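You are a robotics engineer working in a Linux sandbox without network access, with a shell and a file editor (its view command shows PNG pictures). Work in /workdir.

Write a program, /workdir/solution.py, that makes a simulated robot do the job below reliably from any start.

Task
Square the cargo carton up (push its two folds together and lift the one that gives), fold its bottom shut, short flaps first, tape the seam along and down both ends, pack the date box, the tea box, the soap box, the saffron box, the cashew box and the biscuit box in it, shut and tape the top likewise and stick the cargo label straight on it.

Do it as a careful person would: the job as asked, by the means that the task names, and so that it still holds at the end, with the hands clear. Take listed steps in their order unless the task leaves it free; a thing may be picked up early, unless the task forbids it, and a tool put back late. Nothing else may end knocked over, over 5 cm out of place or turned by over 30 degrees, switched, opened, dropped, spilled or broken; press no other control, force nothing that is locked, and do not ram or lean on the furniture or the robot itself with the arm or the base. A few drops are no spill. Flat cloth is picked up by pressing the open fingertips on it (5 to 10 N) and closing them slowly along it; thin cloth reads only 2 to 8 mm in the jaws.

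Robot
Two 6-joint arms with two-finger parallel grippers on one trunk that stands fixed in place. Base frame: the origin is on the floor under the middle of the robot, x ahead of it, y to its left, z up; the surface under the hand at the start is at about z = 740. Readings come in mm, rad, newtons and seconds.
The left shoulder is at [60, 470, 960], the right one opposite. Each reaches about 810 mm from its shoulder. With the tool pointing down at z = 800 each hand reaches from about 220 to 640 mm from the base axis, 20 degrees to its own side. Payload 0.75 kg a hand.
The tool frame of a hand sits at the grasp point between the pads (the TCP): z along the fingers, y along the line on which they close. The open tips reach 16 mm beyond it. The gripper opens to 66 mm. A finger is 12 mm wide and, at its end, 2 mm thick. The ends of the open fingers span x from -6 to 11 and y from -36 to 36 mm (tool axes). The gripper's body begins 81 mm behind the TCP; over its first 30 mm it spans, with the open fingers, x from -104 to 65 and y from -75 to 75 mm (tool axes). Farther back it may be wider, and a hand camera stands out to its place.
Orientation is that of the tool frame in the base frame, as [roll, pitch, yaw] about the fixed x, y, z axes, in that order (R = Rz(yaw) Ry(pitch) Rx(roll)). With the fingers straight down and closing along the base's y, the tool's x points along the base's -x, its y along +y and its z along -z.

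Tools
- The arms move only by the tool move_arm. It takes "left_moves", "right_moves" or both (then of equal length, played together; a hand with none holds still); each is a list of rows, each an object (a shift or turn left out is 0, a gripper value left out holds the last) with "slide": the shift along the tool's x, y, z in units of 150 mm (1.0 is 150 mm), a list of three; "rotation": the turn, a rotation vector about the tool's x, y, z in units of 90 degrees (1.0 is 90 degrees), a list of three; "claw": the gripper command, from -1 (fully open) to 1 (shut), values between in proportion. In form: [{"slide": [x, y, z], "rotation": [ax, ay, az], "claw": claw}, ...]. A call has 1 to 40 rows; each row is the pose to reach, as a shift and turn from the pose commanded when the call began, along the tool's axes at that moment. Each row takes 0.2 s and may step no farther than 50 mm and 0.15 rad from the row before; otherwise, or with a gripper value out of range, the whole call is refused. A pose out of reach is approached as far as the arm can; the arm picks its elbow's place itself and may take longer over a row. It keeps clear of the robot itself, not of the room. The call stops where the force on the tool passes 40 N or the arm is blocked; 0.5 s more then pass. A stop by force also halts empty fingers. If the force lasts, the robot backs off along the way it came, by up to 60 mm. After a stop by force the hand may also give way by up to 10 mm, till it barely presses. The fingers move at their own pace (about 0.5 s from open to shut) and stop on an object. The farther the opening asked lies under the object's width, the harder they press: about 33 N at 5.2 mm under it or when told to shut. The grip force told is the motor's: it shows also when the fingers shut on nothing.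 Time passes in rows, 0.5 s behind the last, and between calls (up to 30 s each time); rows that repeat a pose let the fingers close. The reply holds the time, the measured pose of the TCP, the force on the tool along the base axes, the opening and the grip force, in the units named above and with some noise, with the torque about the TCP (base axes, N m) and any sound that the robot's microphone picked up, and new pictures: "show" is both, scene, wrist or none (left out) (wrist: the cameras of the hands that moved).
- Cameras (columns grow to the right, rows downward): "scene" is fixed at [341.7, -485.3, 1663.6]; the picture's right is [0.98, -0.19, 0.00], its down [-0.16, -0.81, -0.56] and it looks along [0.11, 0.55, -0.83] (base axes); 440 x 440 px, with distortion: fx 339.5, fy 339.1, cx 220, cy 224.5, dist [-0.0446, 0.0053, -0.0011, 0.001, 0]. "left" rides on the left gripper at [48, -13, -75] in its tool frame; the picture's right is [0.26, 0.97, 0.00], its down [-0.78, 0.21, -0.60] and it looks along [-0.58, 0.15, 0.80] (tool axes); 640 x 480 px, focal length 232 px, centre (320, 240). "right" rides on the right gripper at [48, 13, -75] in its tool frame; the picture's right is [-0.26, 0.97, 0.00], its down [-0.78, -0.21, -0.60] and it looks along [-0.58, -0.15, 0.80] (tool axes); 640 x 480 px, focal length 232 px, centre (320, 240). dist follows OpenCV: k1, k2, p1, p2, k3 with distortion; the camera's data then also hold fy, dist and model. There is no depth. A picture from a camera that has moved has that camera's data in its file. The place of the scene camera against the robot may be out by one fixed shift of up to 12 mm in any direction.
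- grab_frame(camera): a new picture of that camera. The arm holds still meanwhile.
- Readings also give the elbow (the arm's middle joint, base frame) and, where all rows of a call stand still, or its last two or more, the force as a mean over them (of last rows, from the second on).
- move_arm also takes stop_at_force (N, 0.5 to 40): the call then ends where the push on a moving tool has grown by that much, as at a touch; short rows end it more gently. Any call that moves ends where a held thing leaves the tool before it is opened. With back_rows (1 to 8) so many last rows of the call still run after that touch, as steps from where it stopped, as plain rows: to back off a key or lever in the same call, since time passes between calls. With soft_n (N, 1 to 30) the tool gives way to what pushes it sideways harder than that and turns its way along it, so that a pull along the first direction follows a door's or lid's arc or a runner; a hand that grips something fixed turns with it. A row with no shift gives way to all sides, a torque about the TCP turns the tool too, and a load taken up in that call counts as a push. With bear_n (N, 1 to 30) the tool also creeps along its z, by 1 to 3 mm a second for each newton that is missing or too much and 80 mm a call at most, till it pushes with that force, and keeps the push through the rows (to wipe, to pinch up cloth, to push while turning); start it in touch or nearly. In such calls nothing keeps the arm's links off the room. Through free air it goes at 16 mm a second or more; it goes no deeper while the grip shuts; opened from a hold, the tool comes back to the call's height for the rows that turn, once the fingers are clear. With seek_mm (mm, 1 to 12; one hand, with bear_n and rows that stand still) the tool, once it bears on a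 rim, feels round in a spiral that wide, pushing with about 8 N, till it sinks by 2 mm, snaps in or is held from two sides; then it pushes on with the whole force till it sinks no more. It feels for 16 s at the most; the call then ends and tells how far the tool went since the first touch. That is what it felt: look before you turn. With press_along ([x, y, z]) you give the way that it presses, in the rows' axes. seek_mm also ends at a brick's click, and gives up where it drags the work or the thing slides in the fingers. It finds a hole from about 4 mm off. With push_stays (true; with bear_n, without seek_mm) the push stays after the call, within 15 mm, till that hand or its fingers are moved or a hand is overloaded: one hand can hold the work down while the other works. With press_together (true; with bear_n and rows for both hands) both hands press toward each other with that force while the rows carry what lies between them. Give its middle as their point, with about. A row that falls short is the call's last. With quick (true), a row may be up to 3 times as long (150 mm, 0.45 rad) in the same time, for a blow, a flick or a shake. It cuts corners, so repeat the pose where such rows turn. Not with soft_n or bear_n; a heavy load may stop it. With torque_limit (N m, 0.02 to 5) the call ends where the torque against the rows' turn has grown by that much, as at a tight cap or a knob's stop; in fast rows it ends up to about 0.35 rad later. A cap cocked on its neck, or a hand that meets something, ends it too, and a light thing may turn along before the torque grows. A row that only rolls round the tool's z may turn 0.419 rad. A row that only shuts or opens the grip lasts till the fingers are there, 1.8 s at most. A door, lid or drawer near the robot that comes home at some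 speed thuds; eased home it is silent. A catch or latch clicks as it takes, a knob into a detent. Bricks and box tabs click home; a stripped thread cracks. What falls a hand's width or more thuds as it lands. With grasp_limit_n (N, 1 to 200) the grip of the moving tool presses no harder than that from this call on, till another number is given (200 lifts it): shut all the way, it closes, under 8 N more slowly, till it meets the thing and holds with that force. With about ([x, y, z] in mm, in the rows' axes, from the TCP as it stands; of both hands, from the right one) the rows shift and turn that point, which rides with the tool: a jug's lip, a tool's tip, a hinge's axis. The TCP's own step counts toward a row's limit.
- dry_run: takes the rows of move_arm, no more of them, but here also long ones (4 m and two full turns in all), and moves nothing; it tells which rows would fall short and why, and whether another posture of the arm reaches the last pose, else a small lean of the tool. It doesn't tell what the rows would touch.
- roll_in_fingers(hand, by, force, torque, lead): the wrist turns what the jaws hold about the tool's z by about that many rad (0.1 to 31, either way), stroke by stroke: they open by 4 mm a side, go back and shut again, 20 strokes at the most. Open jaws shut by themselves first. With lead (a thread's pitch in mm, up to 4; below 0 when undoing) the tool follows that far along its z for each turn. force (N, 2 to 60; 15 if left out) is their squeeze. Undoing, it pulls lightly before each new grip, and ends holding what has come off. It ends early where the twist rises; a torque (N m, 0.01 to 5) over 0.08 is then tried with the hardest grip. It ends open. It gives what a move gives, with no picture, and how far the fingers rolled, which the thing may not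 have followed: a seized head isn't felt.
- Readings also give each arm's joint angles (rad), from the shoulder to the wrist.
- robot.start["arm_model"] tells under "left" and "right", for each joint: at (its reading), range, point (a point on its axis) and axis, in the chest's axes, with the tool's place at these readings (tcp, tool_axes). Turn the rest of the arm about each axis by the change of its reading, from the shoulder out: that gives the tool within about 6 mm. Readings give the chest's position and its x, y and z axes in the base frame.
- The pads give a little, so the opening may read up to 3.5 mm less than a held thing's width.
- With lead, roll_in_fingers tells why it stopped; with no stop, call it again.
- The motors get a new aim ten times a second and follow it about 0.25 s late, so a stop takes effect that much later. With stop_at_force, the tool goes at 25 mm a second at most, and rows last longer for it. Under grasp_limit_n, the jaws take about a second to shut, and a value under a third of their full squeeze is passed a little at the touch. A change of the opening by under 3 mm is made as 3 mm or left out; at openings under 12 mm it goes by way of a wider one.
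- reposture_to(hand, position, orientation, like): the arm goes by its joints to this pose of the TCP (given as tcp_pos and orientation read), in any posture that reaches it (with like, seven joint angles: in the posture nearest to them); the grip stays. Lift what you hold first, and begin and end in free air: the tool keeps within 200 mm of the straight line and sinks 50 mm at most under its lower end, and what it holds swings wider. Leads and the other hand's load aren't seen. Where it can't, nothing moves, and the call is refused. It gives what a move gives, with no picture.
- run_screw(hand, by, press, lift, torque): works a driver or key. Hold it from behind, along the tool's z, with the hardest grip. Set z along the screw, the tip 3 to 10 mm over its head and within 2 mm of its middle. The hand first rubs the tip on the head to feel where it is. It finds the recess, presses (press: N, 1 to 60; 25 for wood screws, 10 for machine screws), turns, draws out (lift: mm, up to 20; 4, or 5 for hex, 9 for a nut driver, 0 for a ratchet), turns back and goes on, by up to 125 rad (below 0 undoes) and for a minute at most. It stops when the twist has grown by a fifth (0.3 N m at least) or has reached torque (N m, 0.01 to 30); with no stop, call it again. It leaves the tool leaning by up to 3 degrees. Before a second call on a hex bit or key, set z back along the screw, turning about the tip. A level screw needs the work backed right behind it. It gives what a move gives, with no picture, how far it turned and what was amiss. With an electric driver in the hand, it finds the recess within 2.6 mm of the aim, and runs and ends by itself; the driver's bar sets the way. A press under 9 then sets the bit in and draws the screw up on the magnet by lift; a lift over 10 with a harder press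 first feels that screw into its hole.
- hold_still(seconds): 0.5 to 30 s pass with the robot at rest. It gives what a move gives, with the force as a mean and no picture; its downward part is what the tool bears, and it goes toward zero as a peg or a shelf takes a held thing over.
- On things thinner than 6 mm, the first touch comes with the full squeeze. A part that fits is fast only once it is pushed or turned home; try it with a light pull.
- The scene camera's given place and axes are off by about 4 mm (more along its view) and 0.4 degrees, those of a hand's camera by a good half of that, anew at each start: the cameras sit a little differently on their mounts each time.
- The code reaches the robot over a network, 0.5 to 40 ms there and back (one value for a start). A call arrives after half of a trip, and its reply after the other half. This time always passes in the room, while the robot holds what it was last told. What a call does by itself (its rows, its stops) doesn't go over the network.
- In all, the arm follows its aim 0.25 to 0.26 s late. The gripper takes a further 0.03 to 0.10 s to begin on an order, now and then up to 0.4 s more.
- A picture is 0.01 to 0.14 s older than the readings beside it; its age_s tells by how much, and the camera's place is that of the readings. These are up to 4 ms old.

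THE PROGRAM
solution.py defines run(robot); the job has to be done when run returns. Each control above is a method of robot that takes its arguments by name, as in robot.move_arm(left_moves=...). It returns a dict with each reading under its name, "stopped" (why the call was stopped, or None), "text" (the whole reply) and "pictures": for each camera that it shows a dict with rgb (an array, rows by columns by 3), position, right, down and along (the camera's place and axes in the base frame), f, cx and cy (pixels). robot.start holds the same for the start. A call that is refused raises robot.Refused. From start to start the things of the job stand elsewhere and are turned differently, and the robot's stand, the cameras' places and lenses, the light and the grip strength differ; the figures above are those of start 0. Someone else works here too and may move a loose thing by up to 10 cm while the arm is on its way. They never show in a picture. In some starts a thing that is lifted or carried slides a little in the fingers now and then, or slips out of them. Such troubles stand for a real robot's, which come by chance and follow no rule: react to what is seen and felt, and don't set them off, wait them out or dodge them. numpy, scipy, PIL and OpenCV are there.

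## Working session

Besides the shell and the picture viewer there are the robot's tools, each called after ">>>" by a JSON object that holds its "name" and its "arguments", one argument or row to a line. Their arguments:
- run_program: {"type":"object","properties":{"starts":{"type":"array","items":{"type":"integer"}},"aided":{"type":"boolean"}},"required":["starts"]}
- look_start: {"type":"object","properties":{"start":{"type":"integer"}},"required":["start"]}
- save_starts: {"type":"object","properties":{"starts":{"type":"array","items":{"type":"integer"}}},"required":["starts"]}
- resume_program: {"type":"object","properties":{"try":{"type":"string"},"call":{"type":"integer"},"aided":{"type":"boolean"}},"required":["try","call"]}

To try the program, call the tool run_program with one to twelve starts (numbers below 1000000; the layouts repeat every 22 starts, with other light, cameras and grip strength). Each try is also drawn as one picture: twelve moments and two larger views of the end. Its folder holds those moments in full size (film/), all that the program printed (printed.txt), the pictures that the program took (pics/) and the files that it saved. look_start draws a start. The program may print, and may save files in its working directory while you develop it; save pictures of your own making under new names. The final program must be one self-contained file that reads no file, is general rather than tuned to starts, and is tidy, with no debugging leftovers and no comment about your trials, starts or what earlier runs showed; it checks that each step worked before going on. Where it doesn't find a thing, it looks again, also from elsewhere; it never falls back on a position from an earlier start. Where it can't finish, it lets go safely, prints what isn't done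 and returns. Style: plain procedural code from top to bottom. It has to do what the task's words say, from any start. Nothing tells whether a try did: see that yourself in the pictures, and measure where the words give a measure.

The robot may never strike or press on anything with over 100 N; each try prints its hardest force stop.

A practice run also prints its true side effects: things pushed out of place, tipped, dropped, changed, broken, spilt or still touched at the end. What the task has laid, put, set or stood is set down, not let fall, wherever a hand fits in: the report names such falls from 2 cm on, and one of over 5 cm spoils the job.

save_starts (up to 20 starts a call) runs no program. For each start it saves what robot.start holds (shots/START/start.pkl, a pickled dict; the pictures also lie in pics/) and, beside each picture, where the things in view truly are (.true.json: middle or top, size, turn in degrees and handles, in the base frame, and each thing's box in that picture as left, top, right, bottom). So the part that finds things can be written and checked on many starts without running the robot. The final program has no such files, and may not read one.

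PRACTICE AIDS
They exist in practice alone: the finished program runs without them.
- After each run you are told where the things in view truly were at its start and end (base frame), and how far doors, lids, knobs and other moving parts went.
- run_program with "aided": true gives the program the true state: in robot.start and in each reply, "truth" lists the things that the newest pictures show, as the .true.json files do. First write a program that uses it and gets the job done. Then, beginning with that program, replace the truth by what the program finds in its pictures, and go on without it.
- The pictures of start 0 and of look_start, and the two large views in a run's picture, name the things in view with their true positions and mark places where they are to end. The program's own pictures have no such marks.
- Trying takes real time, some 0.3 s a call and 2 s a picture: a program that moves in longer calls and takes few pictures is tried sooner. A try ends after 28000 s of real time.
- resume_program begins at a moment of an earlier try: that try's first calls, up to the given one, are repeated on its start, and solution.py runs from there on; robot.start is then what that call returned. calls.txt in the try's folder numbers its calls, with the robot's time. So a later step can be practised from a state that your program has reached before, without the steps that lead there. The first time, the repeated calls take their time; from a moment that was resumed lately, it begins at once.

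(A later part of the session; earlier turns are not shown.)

View /workdir/v.png

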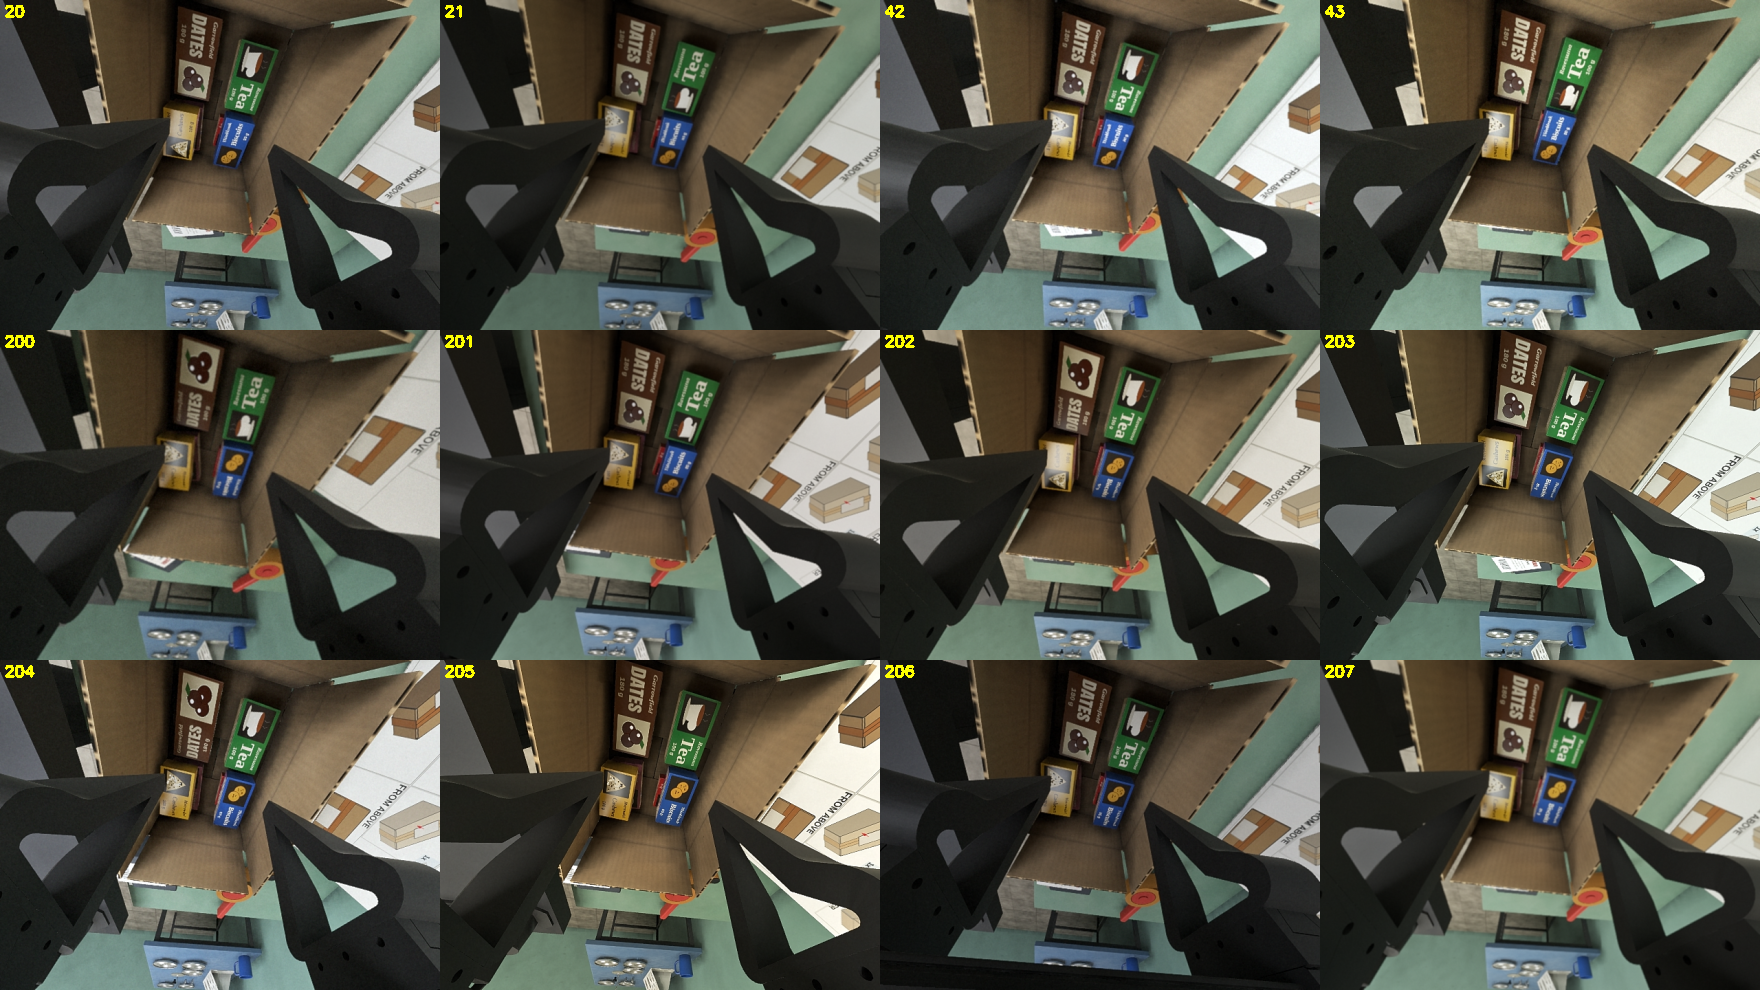

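View /workdir/v2.png

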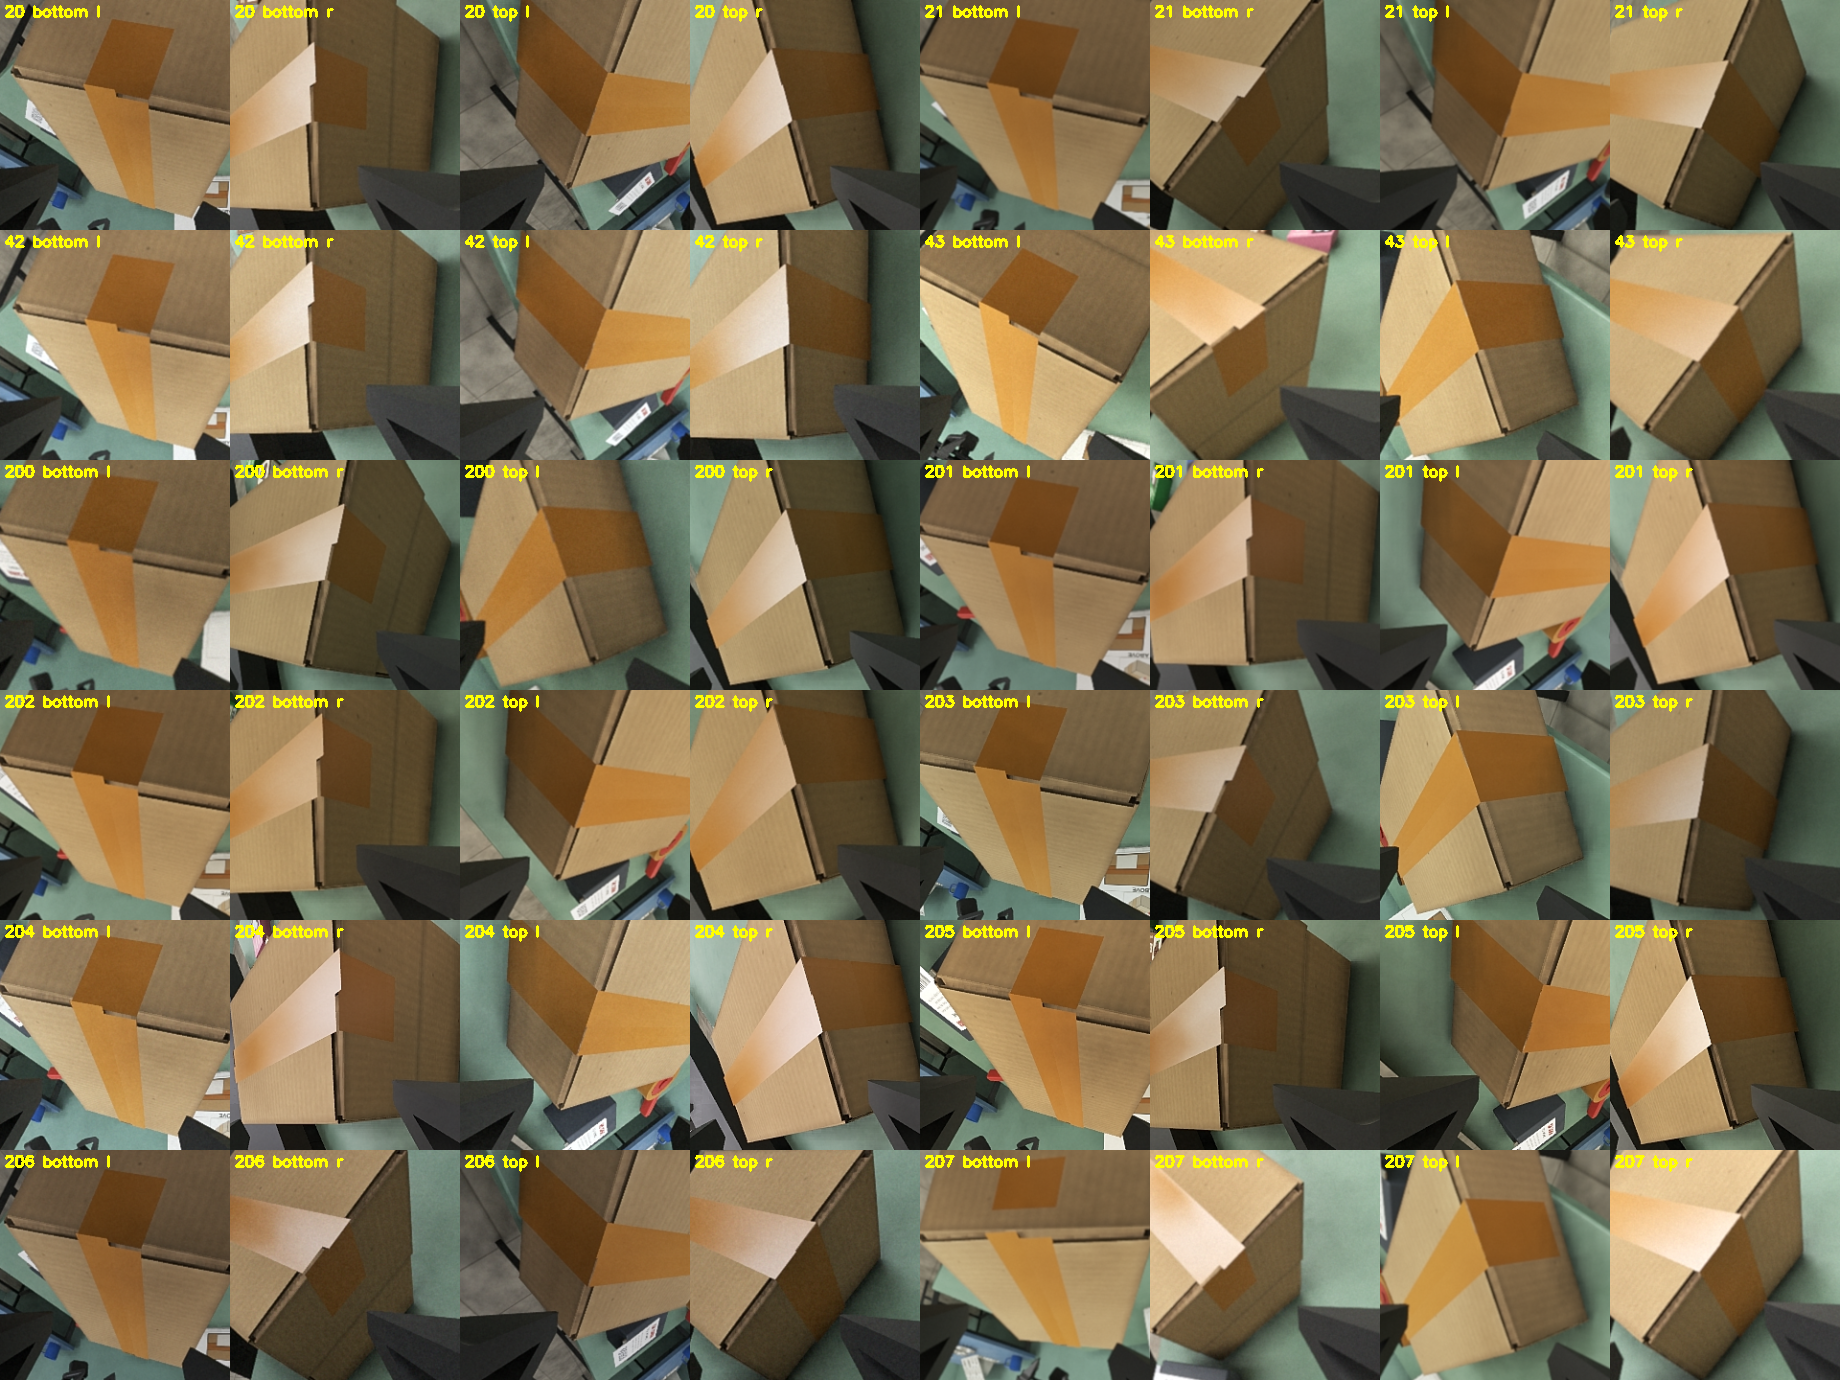

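```bash
cd /workdir; ls; cat src/p?.py | cmp - solution.py && echo same; ls runs | grep ^117; cat dev/chk.py; cat runs/117_start207/printed.txt; cat runs/117_start202/printed.txt
```

```text
__pycache__
dev
m1.png
m2.png
pics
runs
shots
solution.py
src
src_085
src_088
src_089
src_091
src_095
src_099
src_100
src_104
src_105
src_106
src_107
src_109
src_117
start0
v.png
v2.png
same
117_start20
117_start200
117_start201
117_start202
117_start203
117_start204
117_start205
117_start206
117_start207
117_start21
117_start42
117_start43
import glob,json,os,sys,numpy as np,cv2
run=sys.argv[1]
def rz(a): a=np.radians(a); return np.array([[np.cos(a),-np.sin(a),0],[np.sin(a),np.cos(a),0],[0,0,1]])
inside=[];ends=[]
def tile(f,t,size,crop=None):
    im=cv2.imread(f)
    if crop is not None: im=im[crop[1]:crop[3],crop[0]:crop[2]]
    im=cv2.resize(im,size,interpolation=cv2.INTER_AREA); cv2.putText(im,t,(4,16),0,0.5,(0,255,255),2); return im
for d in sorted(glob.glob(f'/workdir/runs/{run}_start*'),key=lambda s:int(s.split('start')[-1])):
    s=d.split('start')[-1]; P=[]
    for f in sorted(glob.glob(d+'/pics/*.json'),key=lambda s:int(os.path.basename(s).split('_')[0])):
        if 'true' in f or 'scene' in f: continue
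        j=json.load(open(f)); P.append((int(os.path.basename(f).split('_')[0]),'left' if 'left' in f else 'right',np.array(j['position']),np.array(j['along']),f[:-4]+'png',j))
    ins=[p for p in P if p[1]=='left' and np.linalg.norm(p[2]-[410,93,1045])<48 and p[3][2]<-0.7 and p[3][1]<-0.45]
    ins=[p for p in ins if np.linalg.norm(p[2]-np.median([q[2] for q in ins],0))<15]
    T={}
    for name,z in (('bottom',929),('top',845)):
        for cam,sg in (('left',1),('right',-1)):
            eye=np.array([399,-40,z])+rz(147)@[250*sg,-70*sg,110]; tg=np.array([399,-40,z])+rz(147)@[123*sg,0,-15]
            c=[p for p in P if p[1]==cam and np.linalg.norm(p[2]-eye)<75 and (p[0]<ins[0][0])==(name=='bottom') and p[0]>130 and p[3]@((tg-p[2])/np.linalg.norm(tg-p[2]))>0.75]
            T[name,cam]=c
            if c:
                p=c[-1]; j=p[5]; q=(tg-p[2])@np.column_stack([j['right'],j['down'],j['along']]); u=(q[:2]/q[2]*232+[320,240]).astype(int)
                u=np.clip(u,120,[520,360]); ends.append(tile(p[4],'%s %s %s'%(s,name,cam[0]),(230,230),(u[0]-120,u[1]-120,u[0]+120,u[1]+120)))
            else: ends.append(np.zeros((230,230,3),np.uint8))
    print(s,'inside',len(ins),np.diff([p[0] for p in ins]),'first',ins[0][0],'tape views',[len(v) for v in T.values()],'last',P[-1][0]-ins[-1][0])
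    inside.append(tile(ins[-1][4],s,(440,330)))
cv2.imwrite('/workdir/v.png',np.vstack([np.hstack(inside[i:i+4]) for i in range(0,12,4)]))
cv2.imwrite('/workdir/v2.png',np.vstack([np.hstack(ends[i:i+8]) for i in range(0,48,8)]))
The carton is packed, taped and labelled.
The carton is packed, taped and labelled.
```

```bash
cd /workdir; grep -n "^def " solution.py; wc -l src/p?.py
```

```text
34:def sin(angle):
38:def cos(angle):
42:def atan2(y, x):
46:def wrap(angle, period=360):
50:def norm(v):
54:def unit(v):
58:def rx(a):
62:def ry(a):
66:def rz(a):
70:def turn(vector):
74:def turn_of(axes):
78:def heading(axes):
82:def frame(z, x):
89:def tilted(azimuth, tilt, roll=0.0):
94:def at(point, axes, spot=(0, 0, 0), push=NO_PUSH):
99:def moved(pose, shift):
103:def between(a, b, share):
108:def steps_between(a, b, step, swing):
112:def block(middle, axes, half):
116:def placed(blocks, place):
122:def distances(points, blocks):
129:def need(condition, trouble):
134:def cheapest(places, near, cost, scale):
154:def chain(hand, q):
164:def forward(hand, q):
168:def eased(hand, pose):
179:def postures(hand, pose):
196:def follow(hand, q, poses):
209:def strain(run):
215:def best_run(hand, poses):
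227:def jacobian(hand, q):
237:def corrected(hand, q, point, axes, offsets):
252:def joints(hand):
256:def read_pose(hand):
261:def pose_of(hand):
265:def aim_of(hand):
269:def missed(hand):
273:def gap_of(hand):
277:def own_weight(hand, q, J):
286:def resync(hand):
295:def motor_pose(hand, q, pose):
306:def anchor(hand):
317:def row_for(hand, pose, gap):
325:def play(paths, gaps=None, free=False, **options):
359:def glide_both(stations, gaps=None, step=12, free=False, **options):
371:def glide(hand, *poses, gap=None, step=12, free=False, **options):
375:def feel_to(hand, pose, force, free=False):
380:def grip(hand, gap, **options):
384:def wait(seconds):
388:def settle(*hands):
400:def carry(hand, balls=(), weight=0.0, lever=(0, 0, 0), pivot=TIP):
413:def balls_of(hand, q, gap):
422:def room_for(hand, q, gap, without=()):
434:def joint_line(hand, q0, q1):
454:def route(hand, goal, gap):
481:def travel(hand, *poses, gap=None):
494:def draw_back(hand):
504:def park(hand):
516:def ramp(x, zero, one):
520:def view_of(name, picture):
535:def shoot(*names):
539:def colour(view, name):
554:def paint(view, names):
558:def camera(view, cal=None):
567:def project(view, points, cam=None):
580:def sample(image, pixels):
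588:def blacked_out(view, shapes):
599:def without_loads(view):
605:def look(hand, eye, target, across=(0, 0, 0)):
621:def on_blocks(blocks, marks, shift=0):
627:def covered(blocks, eye, points, within=np.inf):
638:def outline(blocks, eye, spacing):
656:def outline_pixels(view, cam, blocks, spacing):
665:def find_edges(view, cam, blocks, masks, reach, spacing):
681:def fit(views, model, guess, doubt, masks, reaches, spacing=8.0, cameras=None):
704:def agreement(views, blocks, masks, spacing=8.0):
716:def search(views, parts, headings, centre=(540, 30), radius=(330, 640)):
765:def side_of(skew, k):
775:def carton_blocks(middle, axes, skew, upper=(0, 0, 0, 0), lower=(0, 0, 0, 0)):
789:def lying(x, y, angle, skew):
795:def box_blocks(size):
799:def flat_blocks(skew):
803:def gun_blocks(parts, lie=0):
809:def on_table(view):
814:def card_on_table(view):
818:def card_in_room(view):
822:def red_on_rest(view):
826:def gun_on_table(view):
830:def white_on_rest(view):
834:def white_on_table(view):
838:def share_of(views, colours, points):
845:def points_of(blocks, heights=(-1, 0, 1), count=5):
850:def find(views, blocks, colours, own, masks, headings, near=None, others=()):
892:def beside(place, x, y, z):
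897:def blocks_of(name, place):
904:def note_place(name, place):
908:def note_carton(**news):
913:def calibrate():
943:def sweep(hand, variant=0):
952:def look_at(hand, name, place):
959:def recognise(name, views, near):
970:def locate(name, hand, views=()):
989:def come_over(name, paths, gap, leeway=13):
1002:def survey():
1024:def see_carton(lies=False):
1069:def lack_of_room(hand, poses, gap, without=(), wanted=12):
1078:def crowding(blocks, wanted=15, own='carton'):
1090:def drag(name, goal, spots, force, gap=66, rise=0):
1126:def better_place(name, near, cost, turns):
1137:def left_fold(place, y, z, push=NO_PUSH, tilt=28):
1142:def right_fold(place, angle, y=0, z=0, push=NO_PUSH):
1148:def pinch(middle, axes, skew, back=0):
1153:def in_the_middle(place):
1158:def squaring_cost(place):
1167:def make_room():
1179:def table_under(hand, pose):
1186:def open_tube(higher):
1228:def square():
1238:def find_fallen_carton():
1249:def carry_by_flap(goal, lift):
1283:def off_from(goal):
1288:def free_place(x, y, angle):
1295:def stand_up():
1311:def on_top(x, y, z):
1316:def lean(a, b, roll=0):
1321:def on_flap(k, angle, radius, along, off, skew=0):
1329:def short_flap_pose(hand, angle, gap, force=0, off=0):
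1342:def straddle(x, y, z, angle, gap, down=0, side=0):
1347:def long_flap_pose(hand, angle, force=0, off=0, side=0):
1355:def fold_short_flaps():
1382:def trap_short_flaps():
1397:def fold_second_long_flap():
1419:def fold_first_long_flap():
1438:def shut_flaps():
1455:def on_handle(x):
1460:def gun_grasp(place, lift=0, back=0):
1464:def rolling_over(place):
1471:def gun_path(place):
1475:def gun_grasp_cost(place, margin=0):
1482:def swing_cost(place, goal):
1488:def slide_gun(goal):
1501:def make_gun_handy():
1520:def roll_gun_over(place):
1532:def see_gun():
1553:def take_gun():
1584:def put_gun_down():
1606:def roller_pose(x, z, slope, along=0, down=0, y=0):
1612:def roll(*points, step=6):
1618:def across_seam(z, down=0):
1623:def beside_seam(z, down=0):
1627:def lay_tape(place):
1665:def shows_tape(view, points):
1674:def tape_holds():
1690:def tape_seam():
1711:def return_gun():
1730:def on_edge(hand, middle, azimuth, pitch, roll, over=0, force=0, back=0):
1738:def turn_over():
1769:def slide_carton(goal=None):
1796:def size_of(name):
1802:def box_grasp(name, slot, place, across, lift=0):
1807:def best_grasp(name, slot, place):
1818:def topple(name):
1826:def take_box(name, slot):
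1859:def lay_box(name, slot, base):
1884:def look_inside(bases):
1892:def pack():
1923:def label_hold(middle, axes, pitch, bend, gap, shift=(0, 0, 0), lie=(0, 0, 0)):
1931:def on_feeder(pitch, bend, gap, shift=(0, 0, 0)):
1935:def label_approach(pitch):
1939:def label_peel(pitch):
1943:def label_cost(pitch):
1949:def take_label():
1968:def over_carton(shift, lie=(0, 0, 0), gap=0):
1972:def see_label():
1992:def dab(x, z, down=0):
1996:def stick_label(lie):
2016:def check_label():
2026:def label_carton():
2041:def let_go():
2063:def run(robot):
  507 src/p1.py
  367 src/p2.py
  209 src/p3.py
  222 src/p4.py
  140 src/p5.py
  277 src/p6.py
  195 src/p7.py
  121 src/p8.py
   36 src/p9.py
 2074 total
```

```bash
cd /workdir; sed -n 1450,1730p solution.py
```

```text
GUN_BALLS = [(230, -35, 0, 28), (200, -10, 0, 35), (125, 26, 0, 60), (40, 0, 0, 20), (-50, 0, 0, 20)]
ON_EDGE = (2, 3, 4)                                        # their numbers among the ways that the gun may lie
END, TAIL = 135.5, 52                                      # where the roller's middle is on an end wall; how far down it goes


def on_handle(x):
    """A point of the lying gun's handle, from the point of the table under its hub."""
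    return GUN_LIES[LIE['gun']][0] @ ([x, 0, 0] - HUB) + 27 * UP


def gun_grasp(place, lift=0, back=0):
    return at(beside(place, *on_handle(35) + lift * UP), tilted(place[2], 42, 180), (0, 0, back))


def rolling_over(place):
    """The poses that roll a gun which lies upside down about its hub till it tips, and the one that is clear of it then."""
    turns = [rz(place[2]) @ ry(np.interp(angle, [0, 60], [10, 32])) @ rx(angle) for angle in range(0, 131, 10)]
    poses = [at(beside(place, 0, 0, 64) + axes @ [-87, HUB[1], -6], axes @ HANGING.T) for axes in turns]
    return poses + [moved(poses[-1], -125 * poses[-1][1][:, 2])]


def gun_path(place):
    return [gun_grasp(place, 50, 40), gun_grasp(place)] + (rolling_over(place)[::2] if LIE['gun'] else [gun_grasp(place, 150)])


def gun_grasp_cost(place, margin=0):
    """How badly the gun's place suits the right arm, even if it should lie farther off by margin."""
    place = place + np.r_[margin * unit(place[:2] - SHOULDER['right'][:2]), 0]
    near_edge = max(0, SHOULDER['right'][1] - 30 - place[1])
    return lack_of_room('right', gun_path(place), 44, ('gun', 'table')) + crowding(blocks_of('gun', place), 15, 'gun') + near_edge


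def swing_cost(place, goal):
    """By how much the handle is beyond easy reach while the gun, dragged to the goal, is swung round there."""
    ends = [beside(np.r_[goal[:2], angle], *on_handle(-35)) for angle in np.linspace(place[2], goal[2], 4)]
    return (goal[2] != place[2]) * max(0, max(norm((end - SHOULDER['right'])[:2]) for end in ends) - 680) / 2


def slide_gun(goal):
    """One stroke towards a place: tip the gun over if it stands on edge, else drag its hub there, else swing its handle round."""
    place = PLACE['gun']
    if LIE['gun'] in ON_EDGE:
        drag('gun', np.r_[beside(place, 0, -85, 0)[:2], place[2]], {'right': (0, 48, 58)}, 0, 0, 65)
    elif norm(goal[:2] - place[:2]) > 18:
        drag('gun', np.r_[goal[:2], place[2]], {'right': (0, 0, 54)}, 10, 56)
    else:
        angle = np.clip(wrap(goal[2] - place[2]), -45, 45)
        side = math.copysign(1, angle)
        drag('gun', place + [0, 0, angle + 6 * side], {'right': on_handle(-35) + [0, 28 * side, 0]}, 0, 0)


def make_gun_handy():
    """Tip, drag and swing the gun till it lies well for the right hand, or as well as it can."""
    for _ in range(8):
        place, lie = PLACE['gun'], LIE['gun']
        if lie in ON_EDGE:
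            slide_gun(place)
            continue
        if gun_grasp_cost(place) <= 6:
            return
        goal = better_place('gun', place, lambda goal: gun_grasp_cost(goal, 15) + swing_cost(place, goal), range(-180, 180, 15))
        if not norm(goal - place):
            return
        for _ in range(6):
            slide_gun(goal)
            if LIE['gun'] != lie or norm(PLACE['gun'] - goal) < 20 or gun_grasp_cost(PLACE['gun']) <= 6:
                break
    need(LIE['gun'] not in ON_EDGE, 'the tape gun cannot be laid flat')


def roll_gun_over(place):
    *arc, clear = rolling_over(place)
    carry('right', weight=3.0, lever=HANGING @ [65, -10, 0])
    glide('right', *arc, moved(arc[-1], -6 * UP), step=6)
    carry('right')
    grip('right', 66)
    glide('right', clear, step=6)
    draw_back('right')
    note_place('gun', place)
    locate('gun', 'right', shoot('scene', 'right'))


def see_gun():
    """Measure with the hand's own camera how the gun lies in the jaws. Tells whether it is there."""
    point, axes, _ = pose_of('right')

    def lie(values):
        own = turn(values[:3]) @ HANGING
        return own @ [-38, 0, 6] + values[3:], own

    def model(values):
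        handle, own = lie(values)
        return [(point + axes @ (handle + own @ c), axes @ own @ R, half) for c, R, half in HANDLE + HUB_FACE]

    views = shoot('right')
    guess = GUN.get('values', np.zeros(6)) * [0, 1, 0, 1, 0, 1]
    GUN['values'] = fit(views, model, guess, [1.5, 8, 1.5, 8, 1.5, 8], red_on_rest, (50, 25, 10, 4), 4.0)
    handle, own = lie(GUN['values'])
    GUN.update(roller=handle + own @ ROLLER, axes=own)
    carry('right', [(*(handle + own @ ball[:3]), ball[3]) for ball in GUN_BALLS], 4.0, handle + own @ [100, 10, 0], GUN['roller'])
    return gap_of('right') > 8 and agreement(views, model(GUN['values']), red_on_rest, 4.0) > 0.4


def take_gun():
    """Take the gun by its handle, after rolling it over if it lies upside down."""
    for attempt in range(12):
        make_gun_handy()
        if not come_over('gun', {'right': gun_path(PLACE['gun'])}, 44):
            continue
        place = PLACE['gun']
        glide('right', gun_grasp(place, 22, 20), free=True)
        if feel_to('right', gun_grasp(place, 4), 15 + 2 * attempt, free=True):
            settle('right')
            grip('right', 0, grasp_limit_n=200)
        if 12 < gap_of('right') < 36 and LIE['gun']:
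            roll_gun_over(place)
            continue
        if 12 < gap_of('right') < 36:
            ARM['right']['taken'] = aim_of('right')
            carry('right', [(0, 0, 0, 1)], 4.0, HANGING @ [65, 10, 0])
            glide('right', gun_grasp(place, 24), step=5)
            glide('right', gun_grasp(place, 150))
            GUN.clear()
            if see_gun():
                del ROOM['gun']
                return
            if gap_of('right') > 8:
                glide('right', gun_grasp(place, 4), step=8)
            carry('right')
        grip('right', 44)
        glide('right', moved(aim_of('right'), 20 * (UP - aim_of('right')[1][:, 2])), gun_grasp(place, 150, 40), free=True)
    need(False, 'the tape gun cannot be picked up')


def put_gun_down():
    """Lay the gun as near to its first place as the arm can take it up again, or find it if it falls. Tells whether it got there."""
    place = PLACE['gun at first']
    if gun_grasp_cost(place) > 6:
        place = better_place('gun', place, lambda goal: gun_grasp_cost(goal, 10), (0,))
    shift = GUN['roller'] - GUN['axes'] @ (ROLLER - [38, 0, -6])
    down = [at(pose[0], pose[1], shift) for pose in (gun_grasp(place, lift) for lift in (120, 45, 4))]
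    held = gap_of('right') > 8 and travel('right', *down) and glide('right', down[1])
    carry('right')
    if held:
        glide('right', down[2], step=5)
        grip('right', 44)
        glide('right', *[moved(down[2], lift * UP - back * down[2][1][:, 2]) for lift, back in ((21, 20), (86, 40))], free=True)
    else:
        grip('right', 44)
        wait(2)
    point, axes, _ = pose_of('right')
    note_place('gun', place if held else np.r_[(point + axes @ HANGING @ (HUB - [38, 0, -6]))[:2], heading(axes @ HANGING)])
    locate('gun', 'right', shoot('scene', 'right'))
    return norm(PLACE['gun'][:2] - place[:2]) < 100


def roller_pose(x, z, slope, along=0, down=0, y=0):
    """The gun with its roller at x, y, z from the middle of the top, pushing along the seam and down."""
    axes = CARTON['axes'] @ ry(-slope) @ ON_SEAM @ GUN['axes'].T
    return at(on_top(x, y, z), axes, GUN['roller'], CARTON['axes'] @ [along, 0, -down])


def roll(*points, step=6):
    need(glide('right', *[roller_pose(*point) for point in points], step=step), 'the tape gun was held up')
    point, axes, _ = pose_of('right')
    return (point + axes @ GUN['roller'] - on_top(0, 0, 0)) @ CARTON['axes']


def across_seam(z, down=0):
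    """The left hand's open fingertips on both long flaps."""
    return at(on_top(88, 0, z), lean(35, 0, 180), (4, 0, 16), -down * UP)


def beside_seam(z, down=0):
    return at(on_top(10, -58, z), lean(15, -32), TIP, -down * UP)


def lay_tape(place):
    """Roll up the far end, along the seam and down the near end while the left hand holds the carton."""
    whole = [(-165, 25, 78), (-150, -TAIL, 82), (-END, 20, 78), (0, 12, 78), (102, 12, 76), (104, 12, 38), (END, -TAIL, 38), (160, -76, 70)]
    travel('left', across_seam(75), across_seam(0), gap=66)
    need(travel('right', *[roller_pose(*point) for point in whole]) and see_gun(), 'the tape gun slipped')
    see_carton()
    need(off_from(place) < 30, 'the carton has shifted')
    glide('left', across_seam(50), free=True)
    glide('left', across_seam(42), across_seam(34, 14), across_seam(0, 20), across_seam(0, 24), step=6)
    need(missed('left') < 15, 'the long flaps cannot be pressed shut')
    note_carton(upper=(90,) * 4)
    glide('right', roller_pose(-160, -TAIL + 2, 80), roller_pose(-150, -TAIL, 80), step=8, free=True)
    see_carton()
    x = roll((-END, -TAIL, 82), (-END, -TAIL, 82, 9))[0]
    need(abs(x + 128) < 17, 'the roller does not meet the far end')
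    roll((x, -TAIL, 82, 9), (x, -5, 72, 9))
    roll((x, 2, 72, 9), (x, 12, 75, 4), (x + 3, 22, 78), (x + 26, 22, 78), step=4)
    need(see_gun(), 'the tape gun slipped')
    z = roll((x + 27, 14, 78), (x + 27, 14, 78, 0, 9))[2]
    need(abs(z - 13) < 12, 'the roller does not meet the top')
    roll((x + 35, z, 78, 3, 9), (15, z, 80, 3, 9))
    glide('left', across_seam(3), across_seam(20), at(on_top(150, -60, 70), across_seam(0)[1]), step=10, free=True)
    travel('left', moved(beside_seam(60), CARTON['axes'] @ [-20, -72, 0]), beside_seam(0), gap=0)
    need(see_gun(), 'the tape gun slipped')
    z = roll((102, z, 76, 3, 9), (104, z - 2, 38, 2, 8))[2]
    glide('left', beside_seam(30), beside_seam(0), beside_seam(0, 20), step=10)
    roll((114, z + 2, 38, 4, 7), step=3)
    roll((118, z + 2, 38, 4), (140, z, 39, 3), (141, z - 18, 39, 2), step=4)
    x = roll((END, z - 20, 38), (END, z - 20, 38, -9), step=3)[0]
    need(abs(x - 124) < 16, 'the roller does not meet the near end')
    roll((x, z - 12 - TAIL, 38, -9, 1), step=4)
    roll((x + 2, -TAIL, 48, -5), (x + 14, -60, 54, -2), (x + 20, -68, 58, -2), (x + 22, -74, 62, -2),
         (x + 24, -76, 70, -2), (x + 40, -74, 70))
    roll((175, -20, 75))
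    glide('left', beside_seam(2), beside_seam(30), moved(beside_seam(70), CARTON['axes'] @ [10, -72, 0]), step=10, free=True)
    park('left')


def shows_tape(view, points):
    """Whether most of the points are in the tape's colour or, where it glares, lighter and redder than the bare card beside them."""
    bare = project(view, np.vstack([points + y * CARTON['axes'][:, 1] for y in (-48, 48)]))
    weights = sample(colour(view, 'card'), bare) + 1e-6
    hue, light = (np.average(sample(view[key], bare), weights=weights) for key in ('hue', 'light'))
    view['colours']['glare'] = ramp(np.abs(view['hue'] - hue + 11), 9, 7) * ramp(view['light'], 1.02 * light, 1.06 * light)
    return share_of([view], ('tape', 'glare') if weights.sum() > 4 else ('tape',), points) > 0.5


def tape_holds():
    """Whether the pictures show tape along the seam and down both ends; if not, it gets a second look from elsewhere."""
    near, far, above = [], [], []
    for y, z in ((70, 110), (10, 180)):
        near += look('left', on_top(250, -y, z), on_top(100, 0, -10))
        far += look('right', on_top(-250, y, z), on_top(-100, 0, -10))
        see_carton()
        park('left')
        above += shoot('scene')
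        strips = [(near + far + above, [on_top(x + dx, y, 0) for dx in range(0, 51, 10) for y in (-9, 9)]) for x in (-115, -55, 5, 65)]
        strips += [(views, [on_top(x, y, z) for z in (-12, -22, -32) for y in (-9, 0, 9)]) for views, x in ((near, 123.5), (far, -123.5))]
        if all(any(shows_tape(view, np.array(points)) for view in views) for views, points in strips):
            return True
    return False


def tape_seam():
    taped, place = False, free_place(*WORK_PLACE)
    for _ in range(10):
        take_gun()
        try:
            if not taped:
                lay_tape(place)
        except RuntimeError as trouble:
            print('Taping is broken off, as %s.' % trouble)
            for hand in HANDS:
                draw_back(hand)
            park('left')
        laid_down = put_gun_down()
        taped = tape_holds()
        if taped and laid_down:
            return
        if laid_down and off_from(place) > 24:
            slide_carton(place)
    need(taped, 'the tape is not all along the seam and down both ends')


def return_gun():
    """Slide the gun back to where it lay at first, if it had to be pulled nearer."""
    def off():
        return 100 * LIE['gun'] + max(norm(beside(PLACE['gun'], *spot) - beside(home, *spot)) for spot in ((0, 0, 0), -HUB))

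    home = PLACE['gun at first']
    for _ in range(8):
        if off() > 28:
            slide_gun(home)
    need(off() < 42, 'the tape gun is not back in its place')


# ---------------------------------------------------------------- turning the carton over and packing it

DIAGONAL = 29.0   # from the seam to the line through two upright edges
# the quarters of the carton: place along it, side, the hand's lean along it and the grasp's offset from the box's middle
SLOTS = [(55, 1, 0, -9), (55, -1, 0, -9), (-48, 1, 27, 8), (-48, -1, 27, 8)]


def on_edge(hand, middle, azimuth, pitch, roll, over=0, force=0, back=0):
```

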